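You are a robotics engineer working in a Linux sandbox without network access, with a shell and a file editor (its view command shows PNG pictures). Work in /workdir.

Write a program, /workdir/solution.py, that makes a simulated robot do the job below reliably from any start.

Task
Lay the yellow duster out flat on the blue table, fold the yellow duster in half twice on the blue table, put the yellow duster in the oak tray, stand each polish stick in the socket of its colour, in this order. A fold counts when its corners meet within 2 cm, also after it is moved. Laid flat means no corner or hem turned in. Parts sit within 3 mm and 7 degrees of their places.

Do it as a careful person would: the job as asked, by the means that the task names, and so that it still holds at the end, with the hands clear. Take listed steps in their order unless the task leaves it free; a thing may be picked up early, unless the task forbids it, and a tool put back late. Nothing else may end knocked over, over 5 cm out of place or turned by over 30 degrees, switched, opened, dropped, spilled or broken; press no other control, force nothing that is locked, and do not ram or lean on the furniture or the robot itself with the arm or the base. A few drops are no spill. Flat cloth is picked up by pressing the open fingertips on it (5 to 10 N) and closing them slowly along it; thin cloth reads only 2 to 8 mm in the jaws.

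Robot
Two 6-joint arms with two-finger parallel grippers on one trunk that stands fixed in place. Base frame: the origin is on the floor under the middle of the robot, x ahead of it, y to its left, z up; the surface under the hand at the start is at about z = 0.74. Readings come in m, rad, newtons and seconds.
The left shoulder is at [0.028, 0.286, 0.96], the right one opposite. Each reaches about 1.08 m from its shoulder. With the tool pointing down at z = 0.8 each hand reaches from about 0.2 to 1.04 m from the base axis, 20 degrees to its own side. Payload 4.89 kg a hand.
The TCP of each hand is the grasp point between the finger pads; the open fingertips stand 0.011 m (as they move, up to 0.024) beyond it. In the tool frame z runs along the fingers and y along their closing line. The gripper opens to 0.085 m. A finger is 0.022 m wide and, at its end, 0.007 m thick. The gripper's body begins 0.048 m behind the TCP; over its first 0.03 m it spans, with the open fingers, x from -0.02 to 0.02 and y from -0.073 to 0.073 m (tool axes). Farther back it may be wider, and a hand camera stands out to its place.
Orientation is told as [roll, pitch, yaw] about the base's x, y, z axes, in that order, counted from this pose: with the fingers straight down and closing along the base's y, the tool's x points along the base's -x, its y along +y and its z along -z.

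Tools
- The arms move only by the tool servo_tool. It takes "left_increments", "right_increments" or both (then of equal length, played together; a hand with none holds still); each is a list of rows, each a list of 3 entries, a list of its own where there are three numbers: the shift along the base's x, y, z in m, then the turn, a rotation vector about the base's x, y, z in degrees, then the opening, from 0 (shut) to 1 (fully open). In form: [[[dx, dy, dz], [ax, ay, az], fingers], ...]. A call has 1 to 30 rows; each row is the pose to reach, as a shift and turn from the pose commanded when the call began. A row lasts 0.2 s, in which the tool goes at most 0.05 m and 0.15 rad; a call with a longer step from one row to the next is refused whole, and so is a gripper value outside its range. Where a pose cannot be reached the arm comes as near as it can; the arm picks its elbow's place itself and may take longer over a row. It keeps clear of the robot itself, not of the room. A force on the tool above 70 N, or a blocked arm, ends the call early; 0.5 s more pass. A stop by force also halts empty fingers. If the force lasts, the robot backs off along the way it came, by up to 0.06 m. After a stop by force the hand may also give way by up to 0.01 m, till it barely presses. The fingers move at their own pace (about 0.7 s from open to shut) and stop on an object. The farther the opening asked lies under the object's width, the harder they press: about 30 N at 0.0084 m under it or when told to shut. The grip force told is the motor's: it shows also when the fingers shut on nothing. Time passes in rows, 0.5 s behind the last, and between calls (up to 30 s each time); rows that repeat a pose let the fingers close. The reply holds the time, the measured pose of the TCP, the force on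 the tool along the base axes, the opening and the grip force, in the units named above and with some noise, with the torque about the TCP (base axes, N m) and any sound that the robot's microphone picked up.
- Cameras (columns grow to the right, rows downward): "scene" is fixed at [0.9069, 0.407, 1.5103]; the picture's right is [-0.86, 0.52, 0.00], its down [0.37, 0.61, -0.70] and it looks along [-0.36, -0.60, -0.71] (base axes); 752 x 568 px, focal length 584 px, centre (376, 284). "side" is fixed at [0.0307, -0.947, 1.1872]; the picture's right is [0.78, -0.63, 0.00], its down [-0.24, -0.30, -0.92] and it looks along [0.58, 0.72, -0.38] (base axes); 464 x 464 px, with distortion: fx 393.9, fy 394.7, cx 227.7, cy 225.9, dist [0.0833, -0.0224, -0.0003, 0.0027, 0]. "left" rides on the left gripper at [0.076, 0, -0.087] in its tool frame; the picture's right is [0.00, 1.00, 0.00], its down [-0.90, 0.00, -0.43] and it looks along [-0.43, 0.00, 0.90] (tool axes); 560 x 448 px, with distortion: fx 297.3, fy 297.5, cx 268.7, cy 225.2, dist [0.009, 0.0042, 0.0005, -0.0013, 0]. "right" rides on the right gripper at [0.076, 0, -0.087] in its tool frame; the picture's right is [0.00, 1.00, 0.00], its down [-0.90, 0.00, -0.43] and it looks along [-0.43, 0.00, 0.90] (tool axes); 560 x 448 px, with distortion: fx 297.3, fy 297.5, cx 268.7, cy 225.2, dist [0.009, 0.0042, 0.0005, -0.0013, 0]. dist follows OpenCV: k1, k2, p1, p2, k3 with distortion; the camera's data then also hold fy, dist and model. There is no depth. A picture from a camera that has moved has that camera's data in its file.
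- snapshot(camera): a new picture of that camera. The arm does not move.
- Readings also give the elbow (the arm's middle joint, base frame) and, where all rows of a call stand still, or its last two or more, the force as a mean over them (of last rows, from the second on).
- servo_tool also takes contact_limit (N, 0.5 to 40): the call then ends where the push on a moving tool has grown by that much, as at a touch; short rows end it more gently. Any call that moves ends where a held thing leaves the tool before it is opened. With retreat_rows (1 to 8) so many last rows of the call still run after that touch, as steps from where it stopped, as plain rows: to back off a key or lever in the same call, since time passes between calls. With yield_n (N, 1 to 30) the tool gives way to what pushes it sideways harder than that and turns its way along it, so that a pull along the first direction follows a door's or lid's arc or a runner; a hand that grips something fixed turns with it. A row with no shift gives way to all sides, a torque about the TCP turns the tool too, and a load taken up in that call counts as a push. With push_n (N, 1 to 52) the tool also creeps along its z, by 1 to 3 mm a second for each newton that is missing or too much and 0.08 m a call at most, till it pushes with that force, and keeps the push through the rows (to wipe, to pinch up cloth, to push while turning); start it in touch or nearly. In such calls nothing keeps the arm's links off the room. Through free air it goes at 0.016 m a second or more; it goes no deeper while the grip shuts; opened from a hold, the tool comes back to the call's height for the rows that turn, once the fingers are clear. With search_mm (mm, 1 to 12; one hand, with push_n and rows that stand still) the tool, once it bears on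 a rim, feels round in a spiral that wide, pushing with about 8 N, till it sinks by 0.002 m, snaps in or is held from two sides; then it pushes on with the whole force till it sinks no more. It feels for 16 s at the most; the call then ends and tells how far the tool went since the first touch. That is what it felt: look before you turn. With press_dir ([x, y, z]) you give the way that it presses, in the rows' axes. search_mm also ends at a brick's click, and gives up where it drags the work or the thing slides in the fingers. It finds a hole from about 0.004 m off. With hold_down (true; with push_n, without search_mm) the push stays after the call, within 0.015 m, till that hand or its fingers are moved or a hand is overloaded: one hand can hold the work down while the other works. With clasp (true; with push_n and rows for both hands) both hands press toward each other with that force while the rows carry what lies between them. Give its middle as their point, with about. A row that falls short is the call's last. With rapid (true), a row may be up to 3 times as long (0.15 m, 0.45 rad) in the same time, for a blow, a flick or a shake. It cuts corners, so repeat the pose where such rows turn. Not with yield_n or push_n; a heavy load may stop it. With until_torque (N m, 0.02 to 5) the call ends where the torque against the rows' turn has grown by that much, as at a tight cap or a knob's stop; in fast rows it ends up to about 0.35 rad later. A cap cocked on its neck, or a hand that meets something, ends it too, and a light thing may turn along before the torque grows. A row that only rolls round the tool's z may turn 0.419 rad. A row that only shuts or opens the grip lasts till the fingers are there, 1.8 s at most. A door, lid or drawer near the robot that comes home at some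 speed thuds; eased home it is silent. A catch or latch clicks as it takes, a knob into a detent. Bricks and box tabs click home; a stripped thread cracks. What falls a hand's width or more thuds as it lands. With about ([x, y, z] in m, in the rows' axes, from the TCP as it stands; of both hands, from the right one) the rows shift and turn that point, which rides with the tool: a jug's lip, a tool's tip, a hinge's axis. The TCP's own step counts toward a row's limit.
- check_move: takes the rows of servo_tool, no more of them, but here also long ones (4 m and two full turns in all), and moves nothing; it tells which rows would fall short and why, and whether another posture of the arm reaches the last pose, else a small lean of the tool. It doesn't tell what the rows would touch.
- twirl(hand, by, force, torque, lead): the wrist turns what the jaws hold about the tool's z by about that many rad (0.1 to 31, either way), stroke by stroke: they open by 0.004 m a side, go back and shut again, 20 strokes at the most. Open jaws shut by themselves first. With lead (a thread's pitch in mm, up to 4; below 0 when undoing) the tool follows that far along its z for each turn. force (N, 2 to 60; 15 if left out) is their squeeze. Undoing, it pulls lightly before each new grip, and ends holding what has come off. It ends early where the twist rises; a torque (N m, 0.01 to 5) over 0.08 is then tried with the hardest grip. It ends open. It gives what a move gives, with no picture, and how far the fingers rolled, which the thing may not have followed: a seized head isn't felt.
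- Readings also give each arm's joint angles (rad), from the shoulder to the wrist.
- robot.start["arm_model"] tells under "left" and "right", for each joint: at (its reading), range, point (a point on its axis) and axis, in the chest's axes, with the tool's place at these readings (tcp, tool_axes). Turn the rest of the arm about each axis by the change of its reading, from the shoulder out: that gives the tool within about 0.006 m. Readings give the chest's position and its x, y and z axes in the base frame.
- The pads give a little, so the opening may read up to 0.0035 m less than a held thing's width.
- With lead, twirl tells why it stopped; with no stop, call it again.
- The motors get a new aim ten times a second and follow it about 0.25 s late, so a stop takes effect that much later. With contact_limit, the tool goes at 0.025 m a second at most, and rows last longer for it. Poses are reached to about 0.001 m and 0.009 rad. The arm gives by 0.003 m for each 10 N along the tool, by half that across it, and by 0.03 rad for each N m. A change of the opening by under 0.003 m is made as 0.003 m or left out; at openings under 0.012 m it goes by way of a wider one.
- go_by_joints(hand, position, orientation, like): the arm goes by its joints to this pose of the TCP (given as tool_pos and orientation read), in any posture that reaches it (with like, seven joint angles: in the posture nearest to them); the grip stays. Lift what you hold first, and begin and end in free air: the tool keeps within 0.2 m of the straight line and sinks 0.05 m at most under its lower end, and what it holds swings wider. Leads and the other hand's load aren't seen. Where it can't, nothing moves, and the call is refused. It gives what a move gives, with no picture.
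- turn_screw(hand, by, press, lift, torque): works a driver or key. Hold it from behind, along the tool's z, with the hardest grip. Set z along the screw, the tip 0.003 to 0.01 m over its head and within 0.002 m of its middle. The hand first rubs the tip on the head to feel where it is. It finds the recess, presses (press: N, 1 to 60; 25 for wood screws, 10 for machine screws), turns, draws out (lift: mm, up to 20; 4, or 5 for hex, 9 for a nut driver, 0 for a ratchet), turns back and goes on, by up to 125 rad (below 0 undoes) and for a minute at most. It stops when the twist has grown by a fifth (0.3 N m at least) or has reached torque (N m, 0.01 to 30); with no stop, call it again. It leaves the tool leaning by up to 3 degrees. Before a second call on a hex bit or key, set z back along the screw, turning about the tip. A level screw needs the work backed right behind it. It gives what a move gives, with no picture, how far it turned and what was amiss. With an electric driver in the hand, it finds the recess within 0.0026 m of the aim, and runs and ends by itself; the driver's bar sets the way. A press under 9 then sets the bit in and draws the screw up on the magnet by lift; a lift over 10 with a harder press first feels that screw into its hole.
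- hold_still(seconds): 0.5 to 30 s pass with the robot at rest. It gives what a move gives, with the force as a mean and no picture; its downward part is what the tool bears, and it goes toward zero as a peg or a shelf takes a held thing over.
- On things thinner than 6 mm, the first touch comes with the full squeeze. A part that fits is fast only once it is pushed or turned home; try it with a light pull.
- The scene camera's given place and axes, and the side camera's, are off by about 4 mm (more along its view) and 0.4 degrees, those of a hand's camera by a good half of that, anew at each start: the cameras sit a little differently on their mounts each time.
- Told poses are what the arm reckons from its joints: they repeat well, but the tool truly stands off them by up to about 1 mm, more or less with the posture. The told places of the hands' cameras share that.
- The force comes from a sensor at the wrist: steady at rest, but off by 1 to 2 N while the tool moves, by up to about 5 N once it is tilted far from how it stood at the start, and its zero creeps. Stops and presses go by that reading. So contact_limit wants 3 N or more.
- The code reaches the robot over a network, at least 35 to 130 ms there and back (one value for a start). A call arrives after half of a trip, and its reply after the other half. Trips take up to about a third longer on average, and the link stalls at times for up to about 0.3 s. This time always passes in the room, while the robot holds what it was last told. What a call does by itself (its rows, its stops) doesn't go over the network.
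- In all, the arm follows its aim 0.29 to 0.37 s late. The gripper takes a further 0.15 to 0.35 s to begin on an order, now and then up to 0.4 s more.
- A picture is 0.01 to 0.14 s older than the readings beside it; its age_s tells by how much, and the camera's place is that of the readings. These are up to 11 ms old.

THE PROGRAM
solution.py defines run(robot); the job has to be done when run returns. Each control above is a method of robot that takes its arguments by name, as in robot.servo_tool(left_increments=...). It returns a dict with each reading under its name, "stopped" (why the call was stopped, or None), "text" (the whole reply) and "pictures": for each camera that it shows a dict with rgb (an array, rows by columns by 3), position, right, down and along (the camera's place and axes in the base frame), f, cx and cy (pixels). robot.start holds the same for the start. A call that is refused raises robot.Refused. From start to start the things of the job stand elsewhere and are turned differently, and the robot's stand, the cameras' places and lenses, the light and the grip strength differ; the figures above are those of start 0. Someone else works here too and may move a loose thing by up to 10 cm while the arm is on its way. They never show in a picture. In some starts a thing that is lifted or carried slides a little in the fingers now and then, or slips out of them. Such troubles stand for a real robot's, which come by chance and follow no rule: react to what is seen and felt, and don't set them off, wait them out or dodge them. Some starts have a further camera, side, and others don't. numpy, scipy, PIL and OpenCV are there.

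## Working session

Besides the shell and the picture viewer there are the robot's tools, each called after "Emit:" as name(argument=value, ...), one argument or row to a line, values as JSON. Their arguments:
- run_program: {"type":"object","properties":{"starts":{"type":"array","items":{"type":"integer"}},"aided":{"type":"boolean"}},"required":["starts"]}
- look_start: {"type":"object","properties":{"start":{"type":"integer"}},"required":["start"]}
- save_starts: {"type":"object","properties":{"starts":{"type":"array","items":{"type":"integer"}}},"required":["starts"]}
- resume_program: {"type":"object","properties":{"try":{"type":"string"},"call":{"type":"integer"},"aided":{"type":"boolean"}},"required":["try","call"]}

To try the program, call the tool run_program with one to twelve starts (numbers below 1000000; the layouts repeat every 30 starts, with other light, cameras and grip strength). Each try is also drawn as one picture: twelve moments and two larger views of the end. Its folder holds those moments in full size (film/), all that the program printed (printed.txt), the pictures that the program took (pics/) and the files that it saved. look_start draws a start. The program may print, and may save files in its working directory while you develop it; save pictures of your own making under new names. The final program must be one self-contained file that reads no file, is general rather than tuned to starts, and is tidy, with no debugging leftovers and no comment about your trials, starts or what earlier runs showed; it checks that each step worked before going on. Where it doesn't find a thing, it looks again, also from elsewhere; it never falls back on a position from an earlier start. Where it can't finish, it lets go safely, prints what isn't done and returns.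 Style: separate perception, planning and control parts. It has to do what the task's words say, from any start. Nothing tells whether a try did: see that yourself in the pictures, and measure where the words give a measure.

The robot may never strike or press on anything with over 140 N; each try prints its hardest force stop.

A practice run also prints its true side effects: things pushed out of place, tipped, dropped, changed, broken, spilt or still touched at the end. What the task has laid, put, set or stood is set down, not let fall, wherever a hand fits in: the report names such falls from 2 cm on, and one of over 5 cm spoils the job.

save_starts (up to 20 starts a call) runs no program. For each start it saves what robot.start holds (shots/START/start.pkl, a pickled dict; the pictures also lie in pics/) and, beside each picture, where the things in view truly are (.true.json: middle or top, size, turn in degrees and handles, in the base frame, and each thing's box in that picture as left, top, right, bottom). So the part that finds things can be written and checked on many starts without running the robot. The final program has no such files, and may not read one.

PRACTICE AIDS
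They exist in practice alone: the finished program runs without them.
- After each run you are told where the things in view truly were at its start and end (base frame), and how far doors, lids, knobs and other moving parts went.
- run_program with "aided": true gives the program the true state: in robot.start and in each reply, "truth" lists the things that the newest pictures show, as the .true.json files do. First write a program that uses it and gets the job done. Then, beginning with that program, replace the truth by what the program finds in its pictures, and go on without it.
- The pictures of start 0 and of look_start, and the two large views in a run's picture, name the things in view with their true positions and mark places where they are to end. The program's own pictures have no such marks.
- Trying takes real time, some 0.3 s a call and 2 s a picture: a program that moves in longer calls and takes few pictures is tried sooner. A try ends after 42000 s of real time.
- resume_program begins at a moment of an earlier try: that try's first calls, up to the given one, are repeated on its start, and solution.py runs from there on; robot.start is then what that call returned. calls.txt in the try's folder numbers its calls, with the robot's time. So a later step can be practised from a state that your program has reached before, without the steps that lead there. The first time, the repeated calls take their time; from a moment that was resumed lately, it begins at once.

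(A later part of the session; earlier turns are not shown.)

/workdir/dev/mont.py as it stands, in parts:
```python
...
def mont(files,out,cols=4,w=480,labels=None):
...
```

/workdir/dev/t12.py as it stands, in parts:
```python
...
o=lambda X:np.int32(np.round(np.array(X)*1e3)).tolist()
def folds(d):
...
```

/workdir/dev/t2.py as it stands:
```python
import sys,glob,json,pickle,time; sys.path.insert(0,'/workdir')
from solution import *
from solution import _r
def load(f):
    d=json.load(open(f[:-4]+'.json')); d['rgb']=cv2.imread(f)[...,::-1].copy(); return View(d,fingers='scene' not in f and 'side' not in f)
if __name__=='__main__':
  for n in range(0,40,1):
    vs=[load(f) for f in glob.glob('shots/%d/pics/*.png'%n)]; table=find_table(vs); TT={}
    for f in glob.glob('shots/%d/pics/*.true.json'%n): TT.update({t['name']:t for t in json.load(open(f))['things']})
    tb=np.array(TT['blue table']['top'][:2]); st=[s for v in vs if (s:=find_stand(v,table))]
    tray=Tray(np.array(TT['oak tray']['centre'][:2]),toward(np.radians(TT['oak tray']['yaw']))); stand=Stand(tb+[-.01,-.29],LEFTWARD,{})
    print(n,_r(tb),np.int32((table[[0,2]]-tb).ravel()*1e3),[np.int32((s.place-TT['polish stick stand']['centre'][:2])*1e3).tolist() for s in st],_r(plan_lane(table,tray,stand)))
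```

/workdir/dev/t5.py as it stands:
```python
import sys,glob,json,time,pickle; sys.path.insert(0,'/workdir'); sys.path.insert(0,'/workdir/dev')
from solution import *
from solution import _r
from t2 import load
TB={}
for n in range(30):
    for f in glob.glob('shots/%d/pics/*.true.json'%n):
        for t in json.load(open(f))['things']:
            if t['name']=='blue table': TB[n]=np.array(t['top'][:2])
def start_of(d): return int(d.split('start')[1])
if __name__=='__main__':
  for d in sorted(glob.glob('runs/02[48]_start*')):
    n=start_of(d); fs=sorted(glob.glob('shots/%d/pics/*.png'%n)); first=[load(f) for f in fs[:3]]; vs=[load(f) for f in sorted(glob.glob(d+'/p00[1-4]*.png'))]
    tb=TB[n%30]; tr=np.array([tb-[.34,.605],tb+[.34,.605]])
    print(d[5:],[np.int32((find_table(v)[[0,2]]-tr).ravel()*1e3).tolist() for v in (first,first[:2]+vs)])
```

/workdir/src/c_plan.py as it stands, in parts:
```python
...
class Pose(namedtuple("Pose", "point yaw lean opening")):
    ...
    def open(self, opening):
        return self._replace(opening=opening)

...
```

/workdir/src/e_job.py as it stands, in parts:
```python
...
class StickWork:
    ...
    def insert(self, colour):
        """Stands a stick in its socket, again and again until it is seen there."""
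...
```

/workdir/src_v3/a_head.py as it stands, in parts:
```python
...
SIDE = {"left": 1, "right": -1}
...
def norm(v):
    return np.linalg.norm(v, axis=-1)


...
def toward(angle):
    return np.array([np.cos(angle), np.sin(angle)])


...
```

```bash
cd /workdir; ls runs | sed 's/_start.*//' | uniq -c | tail -40 | tr '\n' ' '; cat dev/show.sh dev/mont.py
```

```text
      1 003       4 004       8 005       1 006       1 007       2 008       1 009       1 010       1 011       1 012       1 013       1 014       1 015       1 016       1 017       1 018       1 019       1 020       1 021       1 022       1 023       6 024       1 025       1 026       1 027      10 028       1 029       1 030       1 031       1 032       1 033      12 034      12 035      12 036 #!/bin/bash
# show.sh run_dir [extra pictures]: compact log and montage
d=runs/$1; shift
cut -c1-200 $d/log.txt | sed 's/^\[ *\([0-9]*\)\.[0-9]|[ 0-9]*|\([0-9]*\)\]/[\1|\2]/; s/, / /g'
python3 dev/mont.py v/a.jpg ${COLS:-4} ${W:-380} $(ls $d/c*.jpg $( [ -n "$1" ] && ls $d/p*_$1.png | tail -n +2 ) | awk -F/ '{print substr($NF,2,3) " " $0}' | sort | cut -d' ' -f2)
import sys,cv2,numpy as np
def mont(files,out,cols=4,w=480,labels=None):
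    ims=[]
    for k,f in enumerate(files):
        im=cv2.imread(f) if isinstance(f,str) else f
        if im is None: im=np.zeros((100,100,3),np.uint8)
        h=int(w*0.8)
        s=min(w/im.shape[1],h/im.shape[0])
        im=cv2.resize(im,(int(im.shape[1]*s),int(im.shape[0]*s)),interpolation=cv2.INTER_AREA if s<1 else cv2.INTER_CUBIC)
        c=np.zeros((h,w,3),np.uint8); c[:im.shape[0],:im.shape[1]]=im
        lab=labels[k] if labels else (f[-34:] if isinstance(f,str) else str(k))
        cv2.putText(c,lab,(3,14),0,0.45,(0,0,0),3);cv2.putText(c,lab,(3,14),0,0.45,(255,255,255),1)
        ims.append(c)
    while len(ims)%cols: ims.append(np.zeros_like(ims[0]))
    cv2.imwrite(out,np.vstack([np.hstack(ims[i:i+cols]) for i in range(0,len(ims),cols)]))
if __name__=='__main__':
    mont(sys.argv[4:],sys.argv[1],int(sys.argv[2]),int(sys.argv[3]))
```

```bash
cd /workdir && for s in 38 40 69; do echo == $s; tail -14 runs/036_start$s/log.txt | cut -c1-200; done; ls runs/036_start40 | head -5; ls runs/036_start40/film
```

```text
== 38
[1277.9|5680|476] LIFT {'left': [[0.657, 0.033], -2.353, 0.174], 'right': [[0.577, -0.047], 0.789, 0.174]}
[1296.6|5820|479] pinch [['left', 4.5, 12.1], ['right', 6.0, 28.1]]
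[1298.3|5843|480] again left 3.5 42.3
[1321.5|6027|489] CLOTH pic68 cover 0.26 rect 152 x 149 fill 0.98 whole 1 sides [144, 146, 143, 146] diag [204, 206] blunt [3, 1, 3, 2] ang [86, 93, 92, 89]
[1321.5|6027|489]    true open 0.27 top 17 gaps [5, 5, 3, 7, 7, 4] z [2, 1, 5, 2]
[1328.7|6039|493] CLOTH pic70 cover 0.24 rect 148 x 146 fill 0.97 whole 1 sides [143, 141, 140, 142] diag [200, 202] blunt [2, 1, 3, 3] ang [89, 91, 92, 87]
[1328.7|6039|493]    true open 0.27 top 17 gaps [5, 5, 3, 7, 7, 4] z [2, 1, 5, 2]
[1336.5|6086|496] pinch [['right', 4.0, 41.3]]
[1350.8|6202|502] CLOTH pic71 cover 0.27 rect 170 x 164 fill 0.82 whole 1 sides [160, 136, 134, 140] diag [206, 197] blunt [1, 2, 0, 4] ang [93, 91, 105, 91]
[1350.8|6202|502]    true open 0.29 top 27 gaps [6, 52, 4, 46, 10, 56] z [7, 6, 6, 8]
[1354.4|6210|506] CLOTH pic73 cover 0.26 rect 171 x 163 fill 0.82 whole 1 sides [160, 137, 134, 137] diag [205, 197] blunt [1, 1, 0, 3] ang [94, 91, 114, 94]
[1354.4|6210|506]    true open 0.29 top 27 gaps [6, 52, 4, 46, 10, 56] z [7, 6, 6, 8]
[1354.4|6210|506] TRAY False
[1356.9|6214|507] END
== 40
[1058.9|4563|392] LIFT {'left': [[0.793, 0.12], -2.352, 0.173], 'right': [[0.713, 0.04], 0.79, 0.173]}
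[1073.7|4646|395] pinch [['left', 3.6, 21.2], ['right', 4.4, 12.6]]
[1075.0|4660|396] again right 4.4 20.4
[1098.0|4826|405] CLOTH pic60 cover 0.25 rect 152 x 147 fill 0.96 whole 1 sides [141, 144, 140, 143] diag [199, 202] blunt [2, 2, 1, 4] ang [91, 92, 96, 94]
[1098.0|4826|405]    true open 0.27 top 16 gaps [3, 6, 3, 9, 5, 3] z [4, 7, 1, 2]
[1105.8|4837|409] CLOTH pic62 cover 0.24 rect 151 x 144 fill 0.96 whole 1 sides [137, 143, 138, 141] diag [196, 200] blunt [2, 3, 1, 3] ang [90, 86, 94, 96]
[1105.8|4837|409]    true open 0.27 top 16 gaps [3, 6, 3, 9, 5, 3] z [4, 7, 1, 2]
[1115.5|4885|412] pinch [['right', 4.0, 20.8]]
[1128.8|4983|418] CLOTH pic63 cover 0.24 rect 151 x 145 fill 0.94 whole 1 sides [136, 136, 137, 141] diag [195, 196] blunt [4, 3, 1, 2] ang [102, 88, 96, 87]
[1128.8|4983|418]    true open 0.26 top 39 gaps [34, 21, 15, 26, 31, 7] z [13, 15, 6, 6]
[1132.6|4990|422] CLOTH pic65 cover 0.24 rect 151 x 146 fill 0.94 whole 1 sides [135, 136, 139, 142] diag [195, 196] blunt [3, 3, 1, 3] ang [107, 87, 96, 86]
[1132.6|4990|422]    true open 0.26 top 39 gaps [34, 21, 15, 26, 31, 7] z [13, 15, 6, 6]
[1132.6|4990|422] TRAY False
[1136.0|4994|423] END
== 69
[1037.7|5027|374]    true open 0.52 top 19 gaps [292, 297, 8, 4, 289, 294] z [9, 1, 1, 1]
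[1037.7|5027|374] LIFT {'left': [[0.671, 0.289], -2.328, 0.179], 'right': [[0.595, 0.208], 0.814, 0.179]}
[1051.4|5089|377] pinch [['left', 3.2, 36.8], ['right', 4.8, 21.2]]
[1075.6|5262|386] CLOTH pic57 cover 0.25 rect 156 x 148 fill 0.95 whole 1 sides [137, 140, 138, 148] diag [198, 200] blunt [2, 3, 3, 3] ang [96, 104, 99, 91]
[1075.6|5262|386]    true open 0.26 top 23 gaps [13, 12, 9, 22, 21, 4] z [1, 3, 7, 3]
[1082.2|5273|390] CLOTH pic59 cover 0.24 rect 151 x 145 fill 0.95 whole 1 sides [134, 139, 130, 147] diag [194, 196] blunt [1, 5, 3, 2] ang [94, 96, 100, 89]
[1082.2|5273|390]    true open 0.26 top 23 gaps [13, 12, 9, 22, 21, 4] z [1, 3, 7, 3]
[1095.1|5319|394] pinch [['left', 2.0, 5.7]]
[1110.1|5408|400] CLOTH pic60 cover 0.23 rect 184 x 135 fill 0.80 whole 1 sides [97, 151, 120, 148] diag [170, 199] blunt [0, 1, 2, 2] ang [145, 90, 114, 104]
[1110.1|5408|400]    true open 0.26 top 44 gaps [38, 42, 40, 60, 60, 5] z [6, 11, 44, 43]
[1114.1|5414|404] CLOTH pic62 cover 0.23 rect 186 x 134 fill 0.79 whole 1 sides [95, 153, 120, 150] diag [171, 199] blunt [0, 0, 2, 3] ang [146, 94, 116, 101]
[1114.1|5414|404]    true open 0.26 top 44 gaps [38, 42, 40, 60, 60, 5] z [6, 11, 44, 43]
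[1114.1|5414|404] TRAY False
[1119.0|5421|405] END
c008.jpg
c018.jpg
c019.jpg
c020.jpg
c021.jpg
00_0s.png
01_38s.png
02_71s.png
03_121s.png
04_176s.png
05_254s.png
06_367s.png
07_527s.png
08_687s.png
09_864s.png
10_1012s.png
11_1136s.png
```

```bash
cd /workdir && r=runs/036_start; python3 dev/mont.py v/a.jpg 4 400 ${r}38/c068.jpg ${r}38/c070.jpg ${r}38/c073.jpg ${r}38/film/11*.png ${r}40/c060.jpg ${r}40/c062.jpg ${r}40/c065.jpg ${r}40/film/11*.png ${r}69/c057.jpg ${r}69/c059.jpg ${r}69/c062.jpg ${r}69/film/11*.png
```

```text
(no output)
```

View /workdir/v/a.jpg

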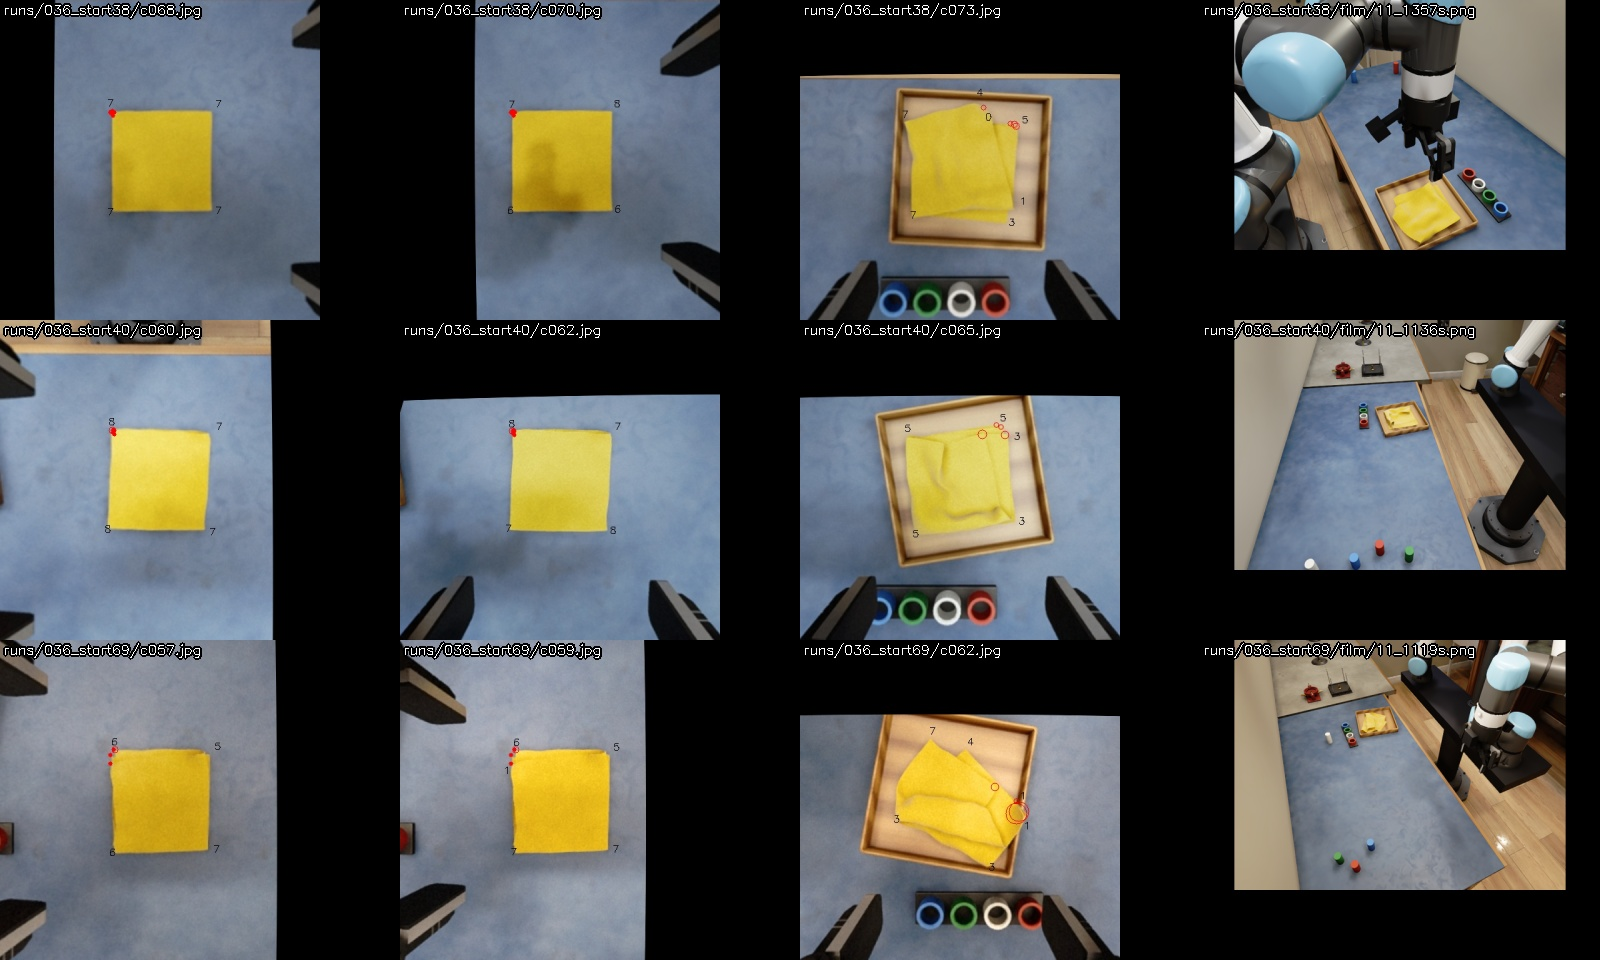

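```bash
cd /workdir && python3 dev/seq.py 034 | sed 's/: .*FLAT/: FLAT/' | cut -c1-150; echo; python3 dev/seq.py 035 | sed 's/: .*FLAT/: FLAT/' | cut -c1-150; grep -n "def put_in_tray" -A24 src_v3/e_job.py; grep -n "def fold(" -A22 src_v3/e_job.py; grep -n "FOLD_PROFILE\|TRAY_PROFILE" src_v3/c_plan.py
```

```text
0: FLAT@400 100 B w0.0/0.0 g7 B w0.0/0.0 r0.005 g15 w0.0 g7 TRAY ok@514 !srch DONE@709
1: FLAT@263 100 B w0.0/0.0 g10 B w0.0/0.0 g20 w0.0 g11 TRAY ok@397 !srch DONE@589
2: 22 23 one 37 t 36 B24 42 !slip 42 t 45 t 40 B23 56 t 49 B20 !short 78 t 76 B23 89 s 94 t !short 83 B26 88 s 95 B27 88 s 97 B26 87 s 98 TROUBLE the 
3: FLAT@254 99 B w0.0/0.0 g13 B w0.0/0.0 g26 AGAIN@328 TROUBLE a fold did not come out true@328
5: FLAT@351 97 B w0.0/0.0 g19 B w0.0/0.0 l0.004 g74 AGAIN@436 TROUBLE a fold did not come out true@436
8: FLAT@229 100 B w0.0/0.0 r0.002 g9 B w0.0/0.0 g15 w0.0 g7 TRAY ok@341 !srch DONE@529
9: FLAT@268 100 B w0.0/0.0 g9 B w0.0/0.0 l0.003 g76 AGAIN@360 TROUBLE a fold did not come out true@360
10: FLAT@215 100 B w0.0/0.0 r0.002 g14 B w0.0/0.0 g19 w0.0 g11 TRAY ok@340 !srch DONE@583
13: FLAT@232 100 B w0.0/0.0 g9 B w0.0/0.0 g17 w0.0 g9 TRAY ok@340 !srch DONE@494
16: TROUBLE the tray was not found@57
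20: FLAT@496 100 B w0.0/0.0 g13 B w0.0/0.0 g11 w0.0 g6 TRAY ok@614 !srch DONE@761
27: FLAT@386 100 B w0.0/0.0 g7 B w0.0/0.0 l0.004 r0.006 g14 w0.0 g15 TRAY ok@501 !srch DONE@682

14: FLAT@731 100 B w6.0/2.4 l2.4 g9 one w11.7 g45 TRAY False@814
15: FLAT@625 100 B w0.0/5.9 r2.7 90 B w2.4/11.9 g23 TRAY False@699
18: FLAT@647 100 B w2.3/6.8 r2.9 r2.3 g9 one w3.2 g42 TRAY False@740
19: FLAT@896 100 B w2.5/5.5 r2.5 g20 B w4.7/4.4 l3.6 g27 w0.0 g29 w0.8 g29 w0.8 g29 TRAY False@1047
22: FLAT@821 100 B w5.1/4.0 l2.5 r2.5 g8 one w7.2 g75 TRAY False@903
23: FLAT@621 100 B w5.5/6.8 l2.5 r2.9 r2.5 g9 B !slip w27.6/35.9 l12.0 r14.1 g69 TRAY False@724
24: FLAT@657 100 B w3.9/5.5 l2.3 r2.8 g27 one w6.9 l2.8 l2.3 g34 TRAY False@742
25: FLAT@650 100 B w5.2/1.9 l2.2 g12 B w10.7/13.3 g64 TRAY False@739
32: 22 23 one 39 one 37 B32 51 B32 43 one 30 one 30 one 20 one 45 t 45 B29 52 t 47 t 50 one 51 TROUBLE the duster could not be laid flat@557
33: FLAT@566 100 B w1.9/1.9 g37 TRAY False@609
39: FLAT@998 100 B w2.3/3.4 r2.3 g7 B w4.6/13.3 l3.0 g13 w6.1 l2.3 g55 TRAY False@1125
46: FLAT@1022 100 B w4.9/6.5 l2.4 r2.4 g20 one w13.2 g32 w5.7 r1.9 g171 TRAY False@1136
441:    def put_in_tray(self):
442-        """Takes the folded duster by its second crease and draws it into the tray over the rim."""
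443-        scene = self.scene
444-        hand = min(HANDS, key=lambda h: max(norm(p - SHOULDER[h][:2]) for p in (scene.cloth.place, scene.tray.place)))
445-        for _ in range(3):
446-            tray = scene.locate_tray(hand)
447-            outline = scene.locate_cloth(None, 0.33, 0.012, hand)
448-            outward, direction = side_toward(outline.along, AHEAD), side_toward(tray.along, tray.place - outline.place)
449-            angle = wrap(heading(direction) - heading(outward))
450-            holds = {hand: Hold(outline.edge_point(outline.place, outward) - outward * 0.008, outward, -outward)}
451-            poses = press_poses(holds, 0.04, {hand: -angle})
452-            if poses and self.take(holds, poses, self.HEM_PUSH):
453-                track, yaws = laying_track(tray.place, direction, TRAY_PROFILE), {hand: poses[hand].yaw + angle}
454-                self.swing(*track[0], 0, yaws)
455-                self.arms.carry_cloth(track_ways(track[1:], 0, 0, yaws), 0.08)
456-                self.arms.let_go([hand])
457-                break
458-        outline = scene.locate_cloth(tray.place, 0.35, 0.012, hand)
459-        return is_folded(outline, 2) and all(depth_in(tray.border(), point) > 0.003 for point in outline.points)
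460-
461-    def finish(self):
462-        """Lays out, folds and stows the duster; if a fold or the stowing goes wrong it starts afresh."""
463-        for _ in range(ATTEMPTS):
464-            self.lay_flat()
465-            log("FLAT")  #dbg
414:    def fold(self, eye, track, facing, opening, push):
415-        """Pinches both ends of the crease, so that the halves hang side by side, and lays them down along a track."""
416-        for _ in range(4):
417-            outline = self.scene.locate_cloth(hand=eye)
418-            holds = crease_holds(outline)
419-            lies = facing_of(holds["left"].place, holds["right"].place)
420-            poses = press_poses(holds, opening, cameras_out(lies))
421-            log_lift(Lift(holds, poses or {}))  #dbg
422-            if poses is None or not self.has_room(Lift(holds, poses)):
423-                self.turn(outline, lies)
424-            elif self.take(holds, poses, push):
425-                span, yaws = self.span(), cameras_out(facing)
426-                self.swing(*track[0], facing, yaws)
427-                self.arms.carry_cloth(track_ways(track[1:], span, facing, yaws), 0.08)
428-                self.arms.let_go(HANDS)
429-                break
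430-        return self.scene.locate_cloth(self.lane.home, 0.42, 0.006, eye)
431-
432-    def fold_twice(self):
433-        scene, cloth = self.scene, self.scene.cloth
434-        eye = nearer_hand(cloth.place)
435-        scene.calibrate(eye, scene.cloth_in, [look_pose(eye, cloth.place, 0.5, yaw)[0]
436-                                              for yaw in half_turn(eye, cloth.place, cloth.along)])
378:FOLD_PROFILE = [(-0.126, FOLD_HEIGHT), (-0.106, 0.105), (0.004, 0.03), (0.074, 0.012), (0.074, 0.008)]
379:TRAY_PROFILE = [(-0.14, FOLD_HEIGHT), (-0.1, 0.14), (-0.04, 0.12), (0.0, 0.085), (0.04, 0.04), (0.066, 0.02), (0.066, 0.014)]
395:    return laying_track(lane.home, toward(facing), FOLD_PROFILE)
```

```bash
cd /workdir && python3 - <<'EOF'
import json,glob
f=sorted(glob.glob('runs/036_start40/p06*.json'))[0]
d=json.load(open(f))
for t in d['truth']:
    if 'duster' in t['name']: print(t)
EOF
cat runs/036_start40/printed.txt | head; ls runs/036_start40 | grep -v '^[pc][0-9]'; tail -22 runs/036_start40/calls.txt | cut -c1-220; nproc; python3 -c "import mujoco; print(mujoco.__version__)"
```

```text
{'name': 'yellow duster', 'centre': [0.702, 0.059, 0.744], 'corners': [[0.63, -0.009, 0.747], [0.776, -0.012, 0.754], [0.777, 0.13, 0.753], [0.64, 0.14, 0.741]], 'top_z': 0.756, 'own_corners': [[0.63, -0.007, 0.744], [0.63, -0.009, 0.747], [0.636, -0.006, 0.741], [0.633, -0.008, 0.742]], 'lies_open': 0.27}
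{'name': 'duster tray', 'top': [0.652, -0.297, 0.745], 'size': [0.21, 0.21], 'yaw': -81.0}
calls.txt
film
film.png
log.txt
pics
printed.txt
solution.py
402 1092.9 s servo_tool
403 1095.6 s servo_tool
404 1098.0 s servo_tool
405 1098.1 s snapshot
406 1102.7 s servo_tool
407 1102.7 s snapshot
408 1105.8 s servo_tool
409 1105.9 s snapshot
410 1109.8 s servo_tool
411 1111.9 s servo_tool
412 1115.5 s servo_tool
413 1119.5 s servo_tool
414 1124.0 s servo_tool
415 1125.5 s servo_tool
416 1126.9 s servo_tool
417 1128.8 s servo_tool
418 1128.9 s snapshot
419 1130.7 s servo_tool
420 1130.8 s snapshot
421 1132.6 s servo_tool
422 1132.7 s snapshot
423 1136.0 s servo_tool
2
3.10.0
```

```bash
cd /workdir && cat dev/t12.py; python3 dev/t12.py 036 | cut -c1-170
```

```text
# per fold: hold offsets from the true middle line (+ = toward the half that ends on top), insets, widths, outcome
import sys,re; sys.path.insert(0,'/workdir/dev')
from t5 import *
o=lambda X:np.int32(np.round(np.array(X)*1e3)).tolist()
def folds(d):
    L=open(d+'/log.txt').read()
    def oc(n): return np.array([t for t in json.load(open(glob.glob(d+'/p%03d*.json'%n)[0]))['truth'] if t['name']=='yellow duster'][0]['own_corners'])[:,:2]
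    for sec in L.split('FLAT')[1:]:
        sec=re.split('AGAIN|TRAY',sec)[0]; ev=[]; pic=None
        for l in sec.splitlines():
            if m:=re.search(r'CLOTH pic(\d+)',l):
                pic=int(m[1])
                if ev and ev[-1]['after'] is None: ev[-1]['after']=pic
            elif m:=re.search(r'\] LIFT (.*)',l): ev.append(dict(before=pic,after=None,holds=eval(m[1]),w=''))
            elif (m:=re.search(r'\] pinch (.*)',l)) and ev and ev[-1]['after'] is None: ev[-1]['w']='/'.join('%.1f'%(x[1] if x[1]>.1 else x[1]*1e3) for x in eval(m[1]))
        for e in ev:
            if not e['holds'] or e['after'] is None: continue
            A,B=oc(e['before']),oc(e['after']); D=np.sort(norm(A[:,None]-A)[np.triu_indices(4,1)])
            yield e,A,B,(1 if D[0]>.2 else 2)
if __name__=='__main__':
  rows={1:[],2:[]}
  for d in [x for r in sys.argv[1:] for x in sorted(glob.glob('runs/%s_start*'%r))]:
    for e,A,B,k in folds(d):
        H={h:np.array(v[0]) for h,v in e['holds'].items()}; h0=next(iter(H)); f=toward(e['holds'][h0][1]+SIDE[h0]*np.pi/2); c=A.mean(0)
        order=np.argsort(A@f); near,far=order[:2],order[2:]
        if k==1:
            near,far=[x[np.argsort(-A[x]@across(f))] for x in (near,far)]; mids=(A[near]+A[far])/2; n=across(unit(mids[0]-mids[1]))
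            off=[(p-mids[0])@n for p in H.values()]; u=across(unit(B[near[1]]-B[near[0]]))
            res=[o([(B[far[i]]-B[near[i]])@u,(B[far[i]]-B[near[i]])@across(u)]) for i in (0,1)]
        else:
            a,b=A[near].mean(0),A[far].mean(0); n=unit(a-b); off=[(p-c)@n for p in H.values()]; res=[o(B[i]-B.mean(0)) for i in order]
        rows[k].append((np.mean(off),'%s off %s w %s -> %s'%(d[5:].replace('_start',':'),o(off),e['w'],res)))
  for k in rows: print('fold',k); print('\n'.join(r for _,r in sorted(rows[k])))
fold 1
036:29 off [0, -1] w 2.5/2.5 -> [[-1, -2], [11, 2]]
036:37 off [0, 1] w 4.7/2.5 -> [[2, 4], [3, 6]]
036:38 off [0, 1] w 2.5/2.5 -> [[1, -1], [4, 1]]
036:34 off [1, 1] w 2.4/2.4 -> [[0, -3], [1, -1]]
036:69 off [1, 1] w 2.4/2.4 -> [[1, 4], [3, 3]]
036:34 off [0, 2] w 2.4/2.4 -> [[2, 3], [0, 4]]
036:35 off [0, 2] w 2.8/2.4 -> [[3, 0], [1, -3]]
036:35 off [1, 2] w 2.8/2.8 -> [[4, 1], [1, 6]]
036:36 off [2, 1] w 4.6/2.4 -> [[0, 6], [2, 8]]
036:37 off [1, 2] w 2.5/2.5 -> [[1, -4], [-1, -3]]
036:31 off [4, -1] w 2.4/2.4 -> [[-1, -4], [3, 3]]
036:38 off [1, 3] w 2.5/2.5 -> [[-1, -1], [4, -1]]
036:36 off [1, 2] w 2.4/2.4 -> [[-1, 2], [1, -1]]
036:29 off [1, 3] w 2.5/3.2 -> [[-3, 1], [0, 1]]
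036:40 off [1, 3] w 2.8/2.8 -> [[4, 1], [0, 4]]
036:26 off [2, 2] w 2.3/2.3 -> [[1, -2], [2, -5]]
036:69 off [2, 3] w 2.4/2.4 -> [[-1, -1], [-1, -1]]
036:62 off [1, 3] w 4.0/2.3 -> [[1, 2], [2, 0]]
036:28 off [3, 2] w 2.4/2.4 -> [[-1, -2], [4, 2]]
036:28 off [2, 3] w 2.4/5.1 -> [[5, 2], [2, 5]]
036:26 off [2, 4] w 2.3/5.5 -> [[1, -3], [2, -1]]
036:40 off [2, 4] w 2.8/2.8 -> [[1, -1], [1, 2]]
fold 2
036:29 off [-6, -3] w 6.5/6.5 -> [[8, -11], [-5, 0], [-5, 7], [0, 5]]
036:37 off [-4, -3] w 4.0/5.1 -> [[-4, -1], [4, -4], [-1, 4], [-1, 1]]
036:62 off [-2] w 2.3 -> [[43, 83], [-33, -90], [43, 79], [-53, -72]]
036:69 off [-2, -1] w 4.8/7.6 -> [[0, 0], [-6, 1], [8, -1], [-3, 1]]
036:35 off [-1, -2] w 6.4/4.3 -> [[-4, 2], [-4, 2], [1, 0], [7, -5]]
036:36 off [-2, -1] w 4.6/4.6 -> [[-5, -2], [-1, -1], [8, -1], [-1, 3]]
036:40 off [0, -1] w 3.6/4.8 -> [[-1, 1], [-2, 1], [-2, 0], [5, -2]]
036:37 off [0, -1] w 3.2/10.4 -> [[-1, 1], [-4, 3], [9, -2], [-4, -2]]
036:35 off [-1, 0] w 4.1/4.3 -> [[5, -9], [-2, 2], [1, 4], [-4, 3]]
036:40 off [0, 0] w 3.6/4.4 -> [[-2, 0], [-2, -1], [1, -1], [4, 1]]
036:34 off [-1, 0] w 3.5/5.5 -> [[-4, 2], [-5, 13], [5, -8], [4, -5]]
036:38 off [-1, 0] w 4.5/6.0 -> [[-1, -3], [-3, -1], [4, 1], [-1, 3]]
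036:26 off [0, 0] w 2.0/6.7 -> [[-87, 69], [-95, 98], [90, -82], [93, -84]]
036:34 off [-1, 2] w 3.5/5.3 -> [[-5, -2], [10, -4], [-4, 5], [-2, 1]]
036:29 off [1, 0] w 46.8/56.5 -> [[-5, 2], [4, -1], [1, 0], [1, -1]]
036:26 off [0, 1] w 3.5/2.3 -> [[35, -60], [-30, 39], [18, -40], [-23, 62]]
036:31 off [1, 1] w 3.6/6.4 -> [[-1, -2], [-5, 2], [-4, 3], [9, -3]]
036:36 off [1, 1] w 3.5/8.8 -> [[-5, -2], [16, -7], [-4, 5], [-5, 3]]
036:28 off [1, 1] w 3.6/4.5 -> [[-3, -3], [-2, -3], [0, 2], [3, 3]]
036:69 off [3, 0] w 3.2/4.8 -> [[-7, 4], [14, -3], [-7, 2], [1, -3]]
036:38 off [3, 2] w 3.2/2.5 -> [[36, -51], [-26, 37], [-25, 45], [15, -31]]
036:28 off [4, 1] w 3.6/5.7 -> [[-3, 5], [8, -8], [-4, 4], [-1, -1]]
036:26 off [0, 6] w 3.5/6.7 -> [[-15, -4], [35, -22], [-9, 14], [-9, 12]]
```

```bash
cd /workdir && cat dev/t5.py | head -20; cat > dev/t18.py <<'EOF'
# fold 2: corner offsets by layer (top..bottom), along the laying direction (+ = lags toward the crease) and across
import sys; sys.path.insert(0,'/workdir/dev')
from t12 import *
rows=[]
for d in [x for r in sys.argv[1:] for x in sorted(glob.glob('runs/%s_start*'%r))]:
    top=None
    for e,A,B,k in folds(d):
        H={h:np.array(v[0]) for h,v in e['holds'].items()}; h0=next(iter(H)); f=toward(e['holds'][h0][1]+SIDE[h0]*np.pi/2)
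        order=np.argsort(A@f); near,far=order[:2],order[2:]
        if k==1: top=set(near); continue
        if top is None or len(H)<2: continue
        try: L=[[i for i in near if i in top][0],[i for i in near if i not in top][0],[i for i in far if i not in top][0],[i for i in far if i in top][0]]
        except IndexError: continue
        g=norm(B[:,None]-B).max(); X=B[L]-B[L[1:3]].mean(0)
        pre=[(A[L[0]]-A[L[1]])@f,(A[L[3]]-A[L[2]])@-f]
        rows.append('%s w %s pre %s  x %s y %s g%d'%(d[5:].replace('_start',':'),e['w'],o(pre),o(X[:,0]),o(X[:,1]),g*1e3))
print('\n'.join(rows))
EOF
python3 dev/t18.py 034 036
```

```text
import sys,glob,json,time,pickle; sys.path.insert(0,'/workdir'); sys.path.insert(0,'/workdir/dev')
from solution import *
from solution import _r
from t2 import load
TB={}
for n in range(30):
    for f in glob.glob('shots/%d/pics/*.true.json'%n):
        for t in json.load(open(f))['things']:
            if t['name']=='blue table': TB[n]=np.array(t['top'][:2])
def start_of(d): return int(d.split('start')[1])
if __name__=='__main__':
  for d in sorted(glob.glob('runs/02[48]_start*')):
    n=start_of(d); fs=sorted(glob.glob('shots/%d/pics/*.png'%n)); first=[load(f) for f in fs[:3]]; vs=[load(f) for f in sorted(glob.glob(d+'/p00[1-4]*.png'))]
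    tb=TB[n%30]; tr=np.array([tb-[.34,.605],tb+[.34,.605]])
    print(d[5:],[np.int32((find_table(v)[[0,2]]-tr).ravel()*1e3).tolist() for v in (first,first[:2]+vs)])
034:0 w 4.0/6.0 pre [-1, 0]  x [-3, 0, 0, 12] y [-5, -6, 6, -2] g15
034:1 w 4.0/5.0 pre [1, 1]  x [-6, -4, 4, 12] y [0, -1, 1, -4] g17
034:10 w 3.0/4.0 pre [-1, 6]  x [-5, -2, 2, 12] y [-8, -7, 7, 0] g18
034:13 w 4.0/5.0 pre [-1, 2]  x [-6, -3, 2, 11] y [-5, -3, 3, -4] g17
034:20 w 4.0/6.0 pre [-3, 6]  x [-5, -4, 4, 7] y [-1, 0, 0, -2] g11
034:27 w 4.0/6.0 pre [1, 1]  x [-4, -3, 2, 10] y [0, 0, 0, -4] g14
034:3 w 4.0/5.0 pre [0, -1]  x [-7, -2, 2, 6] y [9, 9, -9, -14] g26
034:5 w 4.0/10.0 pre [12, -8]  x [52, 1, 0, 26] y [-46, -5, 6, -24] g74
034:8 w 4.0/6.0 pre [0, 1]  x [-2, -1, 1, 12] y [-5, -4, 4, -5] g14
034:9 w 4.0/3.0 pre [1, -2]  x [39, 1, -1, 41] y [-54, -4, 4, -60] g76
036:26 w 2.0/6.7 pre [-2, 5]  x [-86, -94, 94, 91] y [62, 91, -91, -89] g261
036:26 w 3.5/6.7 pre [26, 4]  x [47, -3, 3, 3] y [-26, -8, 8, 10] g56
036:26 w 3.5/2.3 pre [-3, 1]  x [61, -4, 3, 44] y [-111, -12, 12, -91] g135
036:28 w 3.6/4.5 pre [-2, -2]  x [-2, -1, 1, 4] y [-3, -3, 3, 4] g8
036:28 w 3.6/5.7 pre [2, -5]  x [11, 0, -1, 2] y [-12, 1, -1, -6] g17
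036:29 w 46.8/56.5 pre [1, -1]  x [6, -3, 3, 3] y [-2, 1, -1, -2] g9
036:29 w 6.5/6.5 pre [-2, -2]  x [13, 0, 0, 5] y [-14, -4, 3, 2] g22
036:31 w 3.6/6.4 pre [-4, -3]  x [4, -1, 1, 14] y [-4, -1, 1, -5] g14
036:34 w 3.5/5.3 pre [4, -4]  x [14, -1, 0, 2] y [-5, -4, 4, -1] g16
036:34 w 3.5/5.5 pre [-3, 1]  x [-3, -4, 5, 6] y [-2, 9, -9, -12] g23
036:35 w 6.4/4.3 pre [1, -6]  x [-2, -2, 3, 9] y [1, 1, -1, -6] g13
036:35 w 4.1/4.3 pre [0, 3]  x [8, 1, -1, 4] y [-12, -1, 1, 2] g15
036:36 w 4.6/4.6 pre [2, 1]  x [2, -2, 2, 11] y [-2, -3, 3, -2] g13
036:36 w 3.5/8.8 pre [6, -8]  x [21, 0, 1, 0] y [-8, -4, 4, 2] g23
036:37 w 4.0/5.1 pre [4, -6]  x [6, -2, 1, 1] y [-5, -2, 2, -1] g8
036:37 w 3.2/10.4 pre [-4, 3]  x [3, 0, 0, 13] y [1, 3, -2, -2] g13
036:38 w 3.2/2.5 pre [-1, -1]  x [62, 0, 1, 41] y [-92, -4, 4, -72] g113
036:38 w 4.5/6.0 pre [-1, 1]  x [1, -1, 1, 6] y [-4, -2, 2, -1] g7
036:40 w 3.6/4.8 pre [-1, -2]  x [1, 0, 0, 7] y [1, 1, 0, -2] g7
036:40 w 3.6/4.4 pre [1, -4]  x [-1, -1, 2, 5] y [-1, 0, -1, 1] g6
036:69 w 4.8/7.6 pre [-1, 1]  x [5, -1, 2, 12] y [-1, 0, 0, -2] g14
036:69 w 3.2/4.8 pre [4, -3]  x [21, 0, 0, 8] y [-6, 1, -1, -6] g22
```

```bash
cd /workdir && cat > dev/t19.py <<'EOF'
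import sys; sys.path.insert(0,'/workdir/dev')
from t12 import *
from mont import mont
ims=[];lab=[]
for spec in sys.argv[1:]:
    r,s,k=spec.split(':'); d='runs/%s_start%s'%(r,s)
    e=[e for e,A,B,kk in folds(d) if kk==2][int(k)]
    for n in (e['before'],e['after']):
        im=cv2.imread(d+'/c%03d.jpg'%n); ims.append(im[70:410,70:410]); lab.append(spec+' '+e['w'])
mont(ims,'v/a.jpg',4,420,lab)
EOF
python3 dev/t19.py 036:38:0 036:26:0 036:26:2 036:36:1 036:69:1 036:40:1 036:29:1 036:34:1
```

```text
(no output)
```

View /workdir/v/a.jpg

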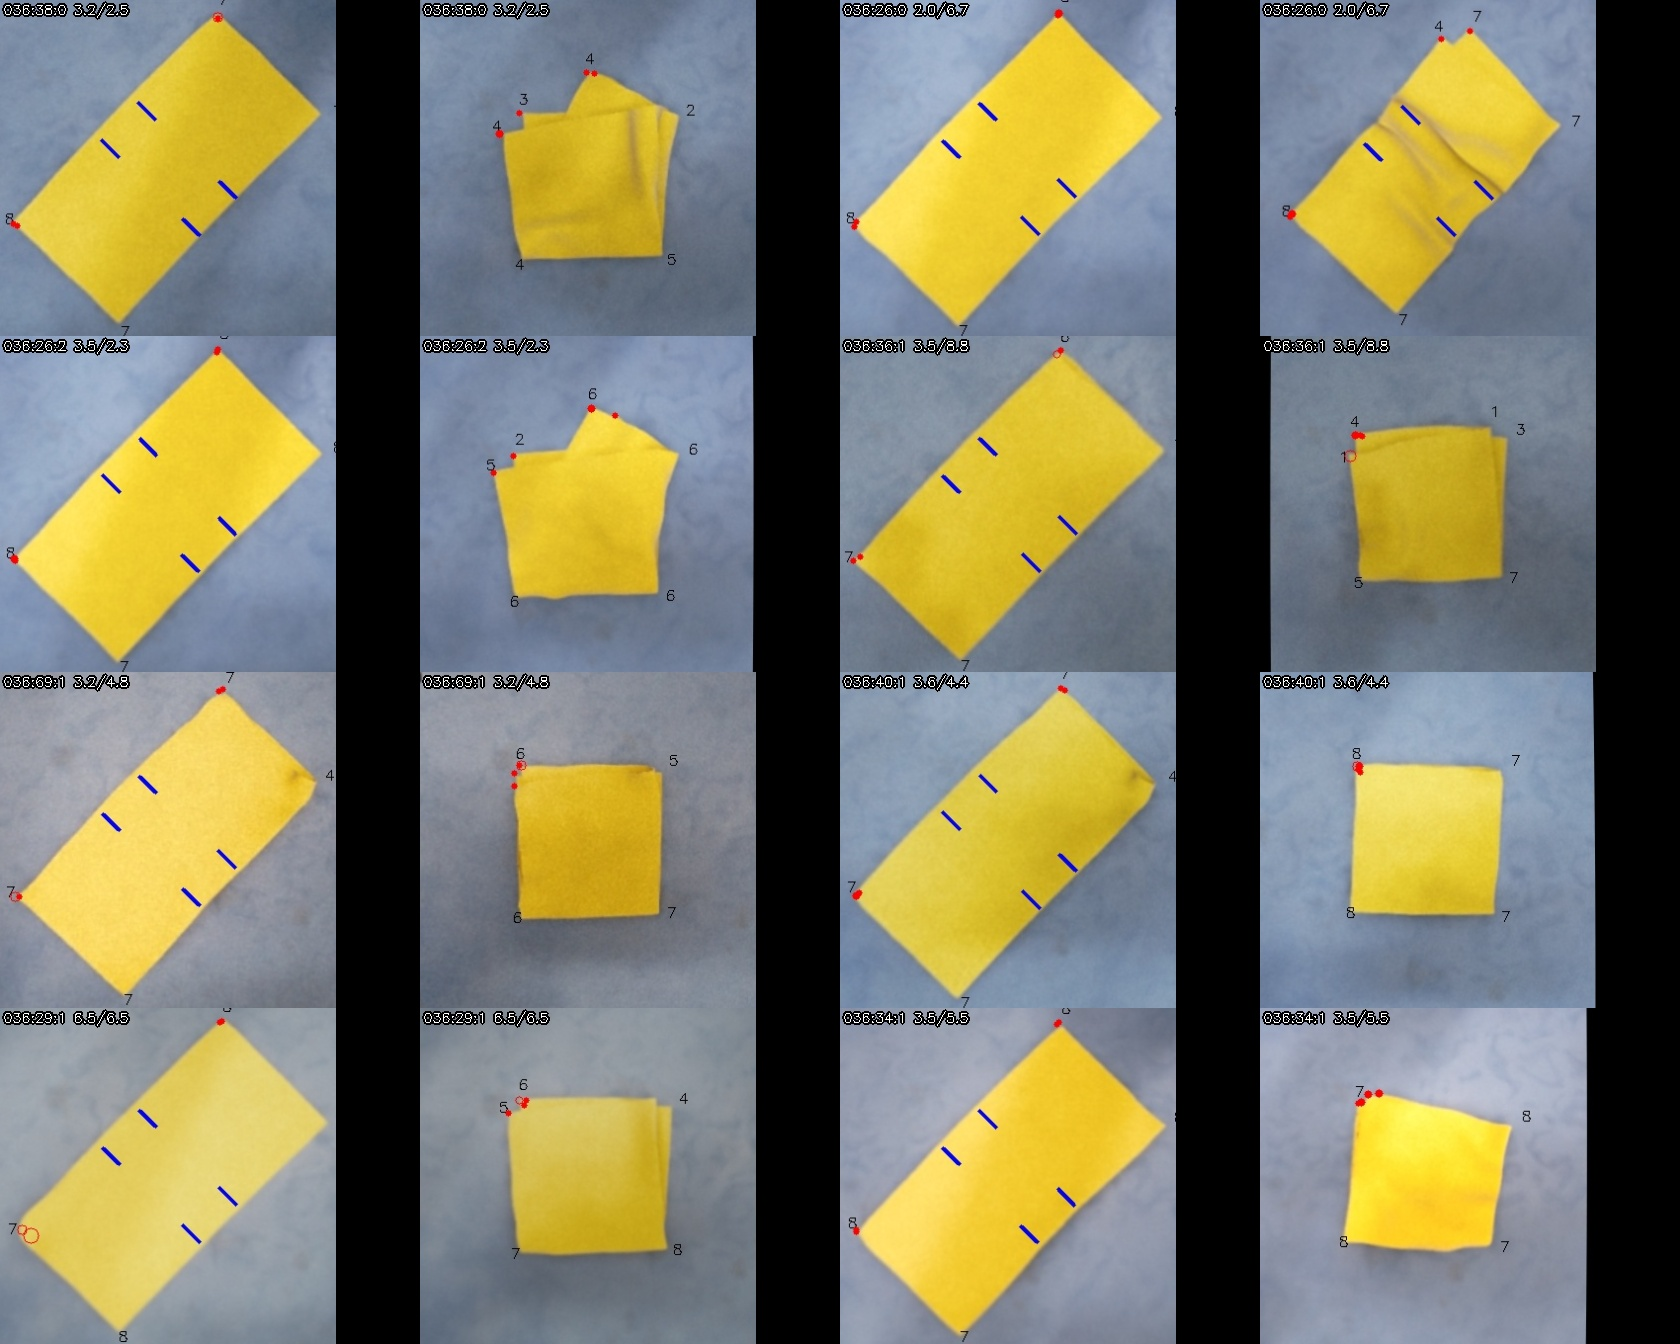

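```bash
cd /workdir; grep -n "FLAT" -A12 runs/036_start26/log.txt | head -16 | cut -c1-170; head -12 runs/036_start26/log.txt | grep table; grep -n "FLAT" -A9 runs/036_start31/log.txt | head -11 | cut -c1-150
```

```text
49:[277.0| 906|121] FLAT
50-[287.4| 920|126] camera offset left [1.175, -1.016]
51-[289.2| 923|128] CLOTH pic26 cover 0.99 rect 301 x 296 fill 0.97 whole 1 sides [289, 291, 289, 295] diag [410, 414] blunt [2, 2, 3, 3] ang [92, 91, 85, 84]
52-[289.2| 923|128]    true open 1.00 top 10 gaps [293, 417, 290, 293, 411, 296] z [4, 1, 2, 10]
53-[289.2| 923|128] LIFT {'left': [[0.673, 0.156], -1.574, 0.0], 'right': [[0.673, -0.104], 1.568, 0.0]}
54-[303.1| 956|132] pinch [['left', 2.3, 35.6], ['right', 2.3, 35.9]]
55-[321.3|1048|140] CLOTH pic27 cover 0.50 rect 298 x 151 fill 0.96 whole 1 sides [144, 293, 143, 290] diag [328, 322] blunt [2, 5, 2, 2] ang [88, 90, 87, 93]
56-[321.3|1048|140]    true open 0.53 top 7 gaps [5, 299, 297, 294, 292, 4] z [1, 3, 5, 1]
57-[323.1|1051|142] CLOTH pic28 cover 0.51 rect 300 x 152 fill 0.96 whole 1 sides [146, 294, 144, 293] diag [329, 326] blunt [2, 4, 3, 1] ang [87, 91, 85, 91]
58-[323.1|1051|142]    true open 0.53 top 7 gaps [5, 299, 297, 294, 292, 4] z [1, 3, 5, 1]
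59-[323.1|1051|142] LIFT {'left': [[0.691, 0.075], -2.343, 0.177], 'right': [[0.614, -0.005], 0.799, 0.177]}
60-[340.0|1157|145] pinch [['left', 2.0, 6.0], ['right', 6.7, 11.7]]
61-[341.7|1173|146] again left 0.9 35.9
--
119:[762.4|3351|289] FLAT
120-[773.0|3369|294] camera offset left [0.256, 0.322]
[ 20.7|  46|14] table [[0.415, -0.77], [1.095, 0.455]] tray [[0.559, -0.34], [0.992, -0.127]] stand [0.737, -0.446]
43:[253.3| 948|109] FLAT
44-[264.9| 962|114] camera offset left [-3.126, 1.209]
45-[266.9| 966|116] CLOTH pic22 cover 1.02 rect 303 x 300 fill 0.98 whole 1 sides [288, 293, 295, 295] diag [415, 414] blunt [3, 2, 1, 2] ang [100, 91
46-[266.9| 966|116]    true open 1.00 top 11 gaps [291, 410, 292, 288, 413, 294] z [11, 1, 3, 9]
47-[266.9| 966|116] LIFT {'left': [[0.587, 0.149], -1.557, 0.0], 'right': [[0.591, -0.118], 1.585, 0.0]}
48-[282.4|1014|120] pinch [['left', 2.4, 34.4], ['right', 2.4, 34.6]]
49-[300.4|1110|128] CLOTH pic23 cover 0.52 rect 300 x 153 fill 0.97 whole 1 sides [146, 296, 146, 294] diag [330, 328] blunt [1, 2, 3, 1] ang [93, 90,
50-[300.4|1110|128]    true open 0.52 top 12 gaps [9, 294, 297, 290, 293, 4] z [11, 2, 1, 3]
51-[302.2|1113|130] CLOTH pic24 cover 0.52 rect 302 x 154 fill 0.97 whole 1 sides [148, 297, 147, 292] diag [330, 330] blunt [2, 2, 3, 2] ang [94, 92,
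52-[302.2|1113|130]    true open 0.52 top 12 gaps [9, 294, 297, 290, 293, 4] z [11, 2, 1, 3]
```

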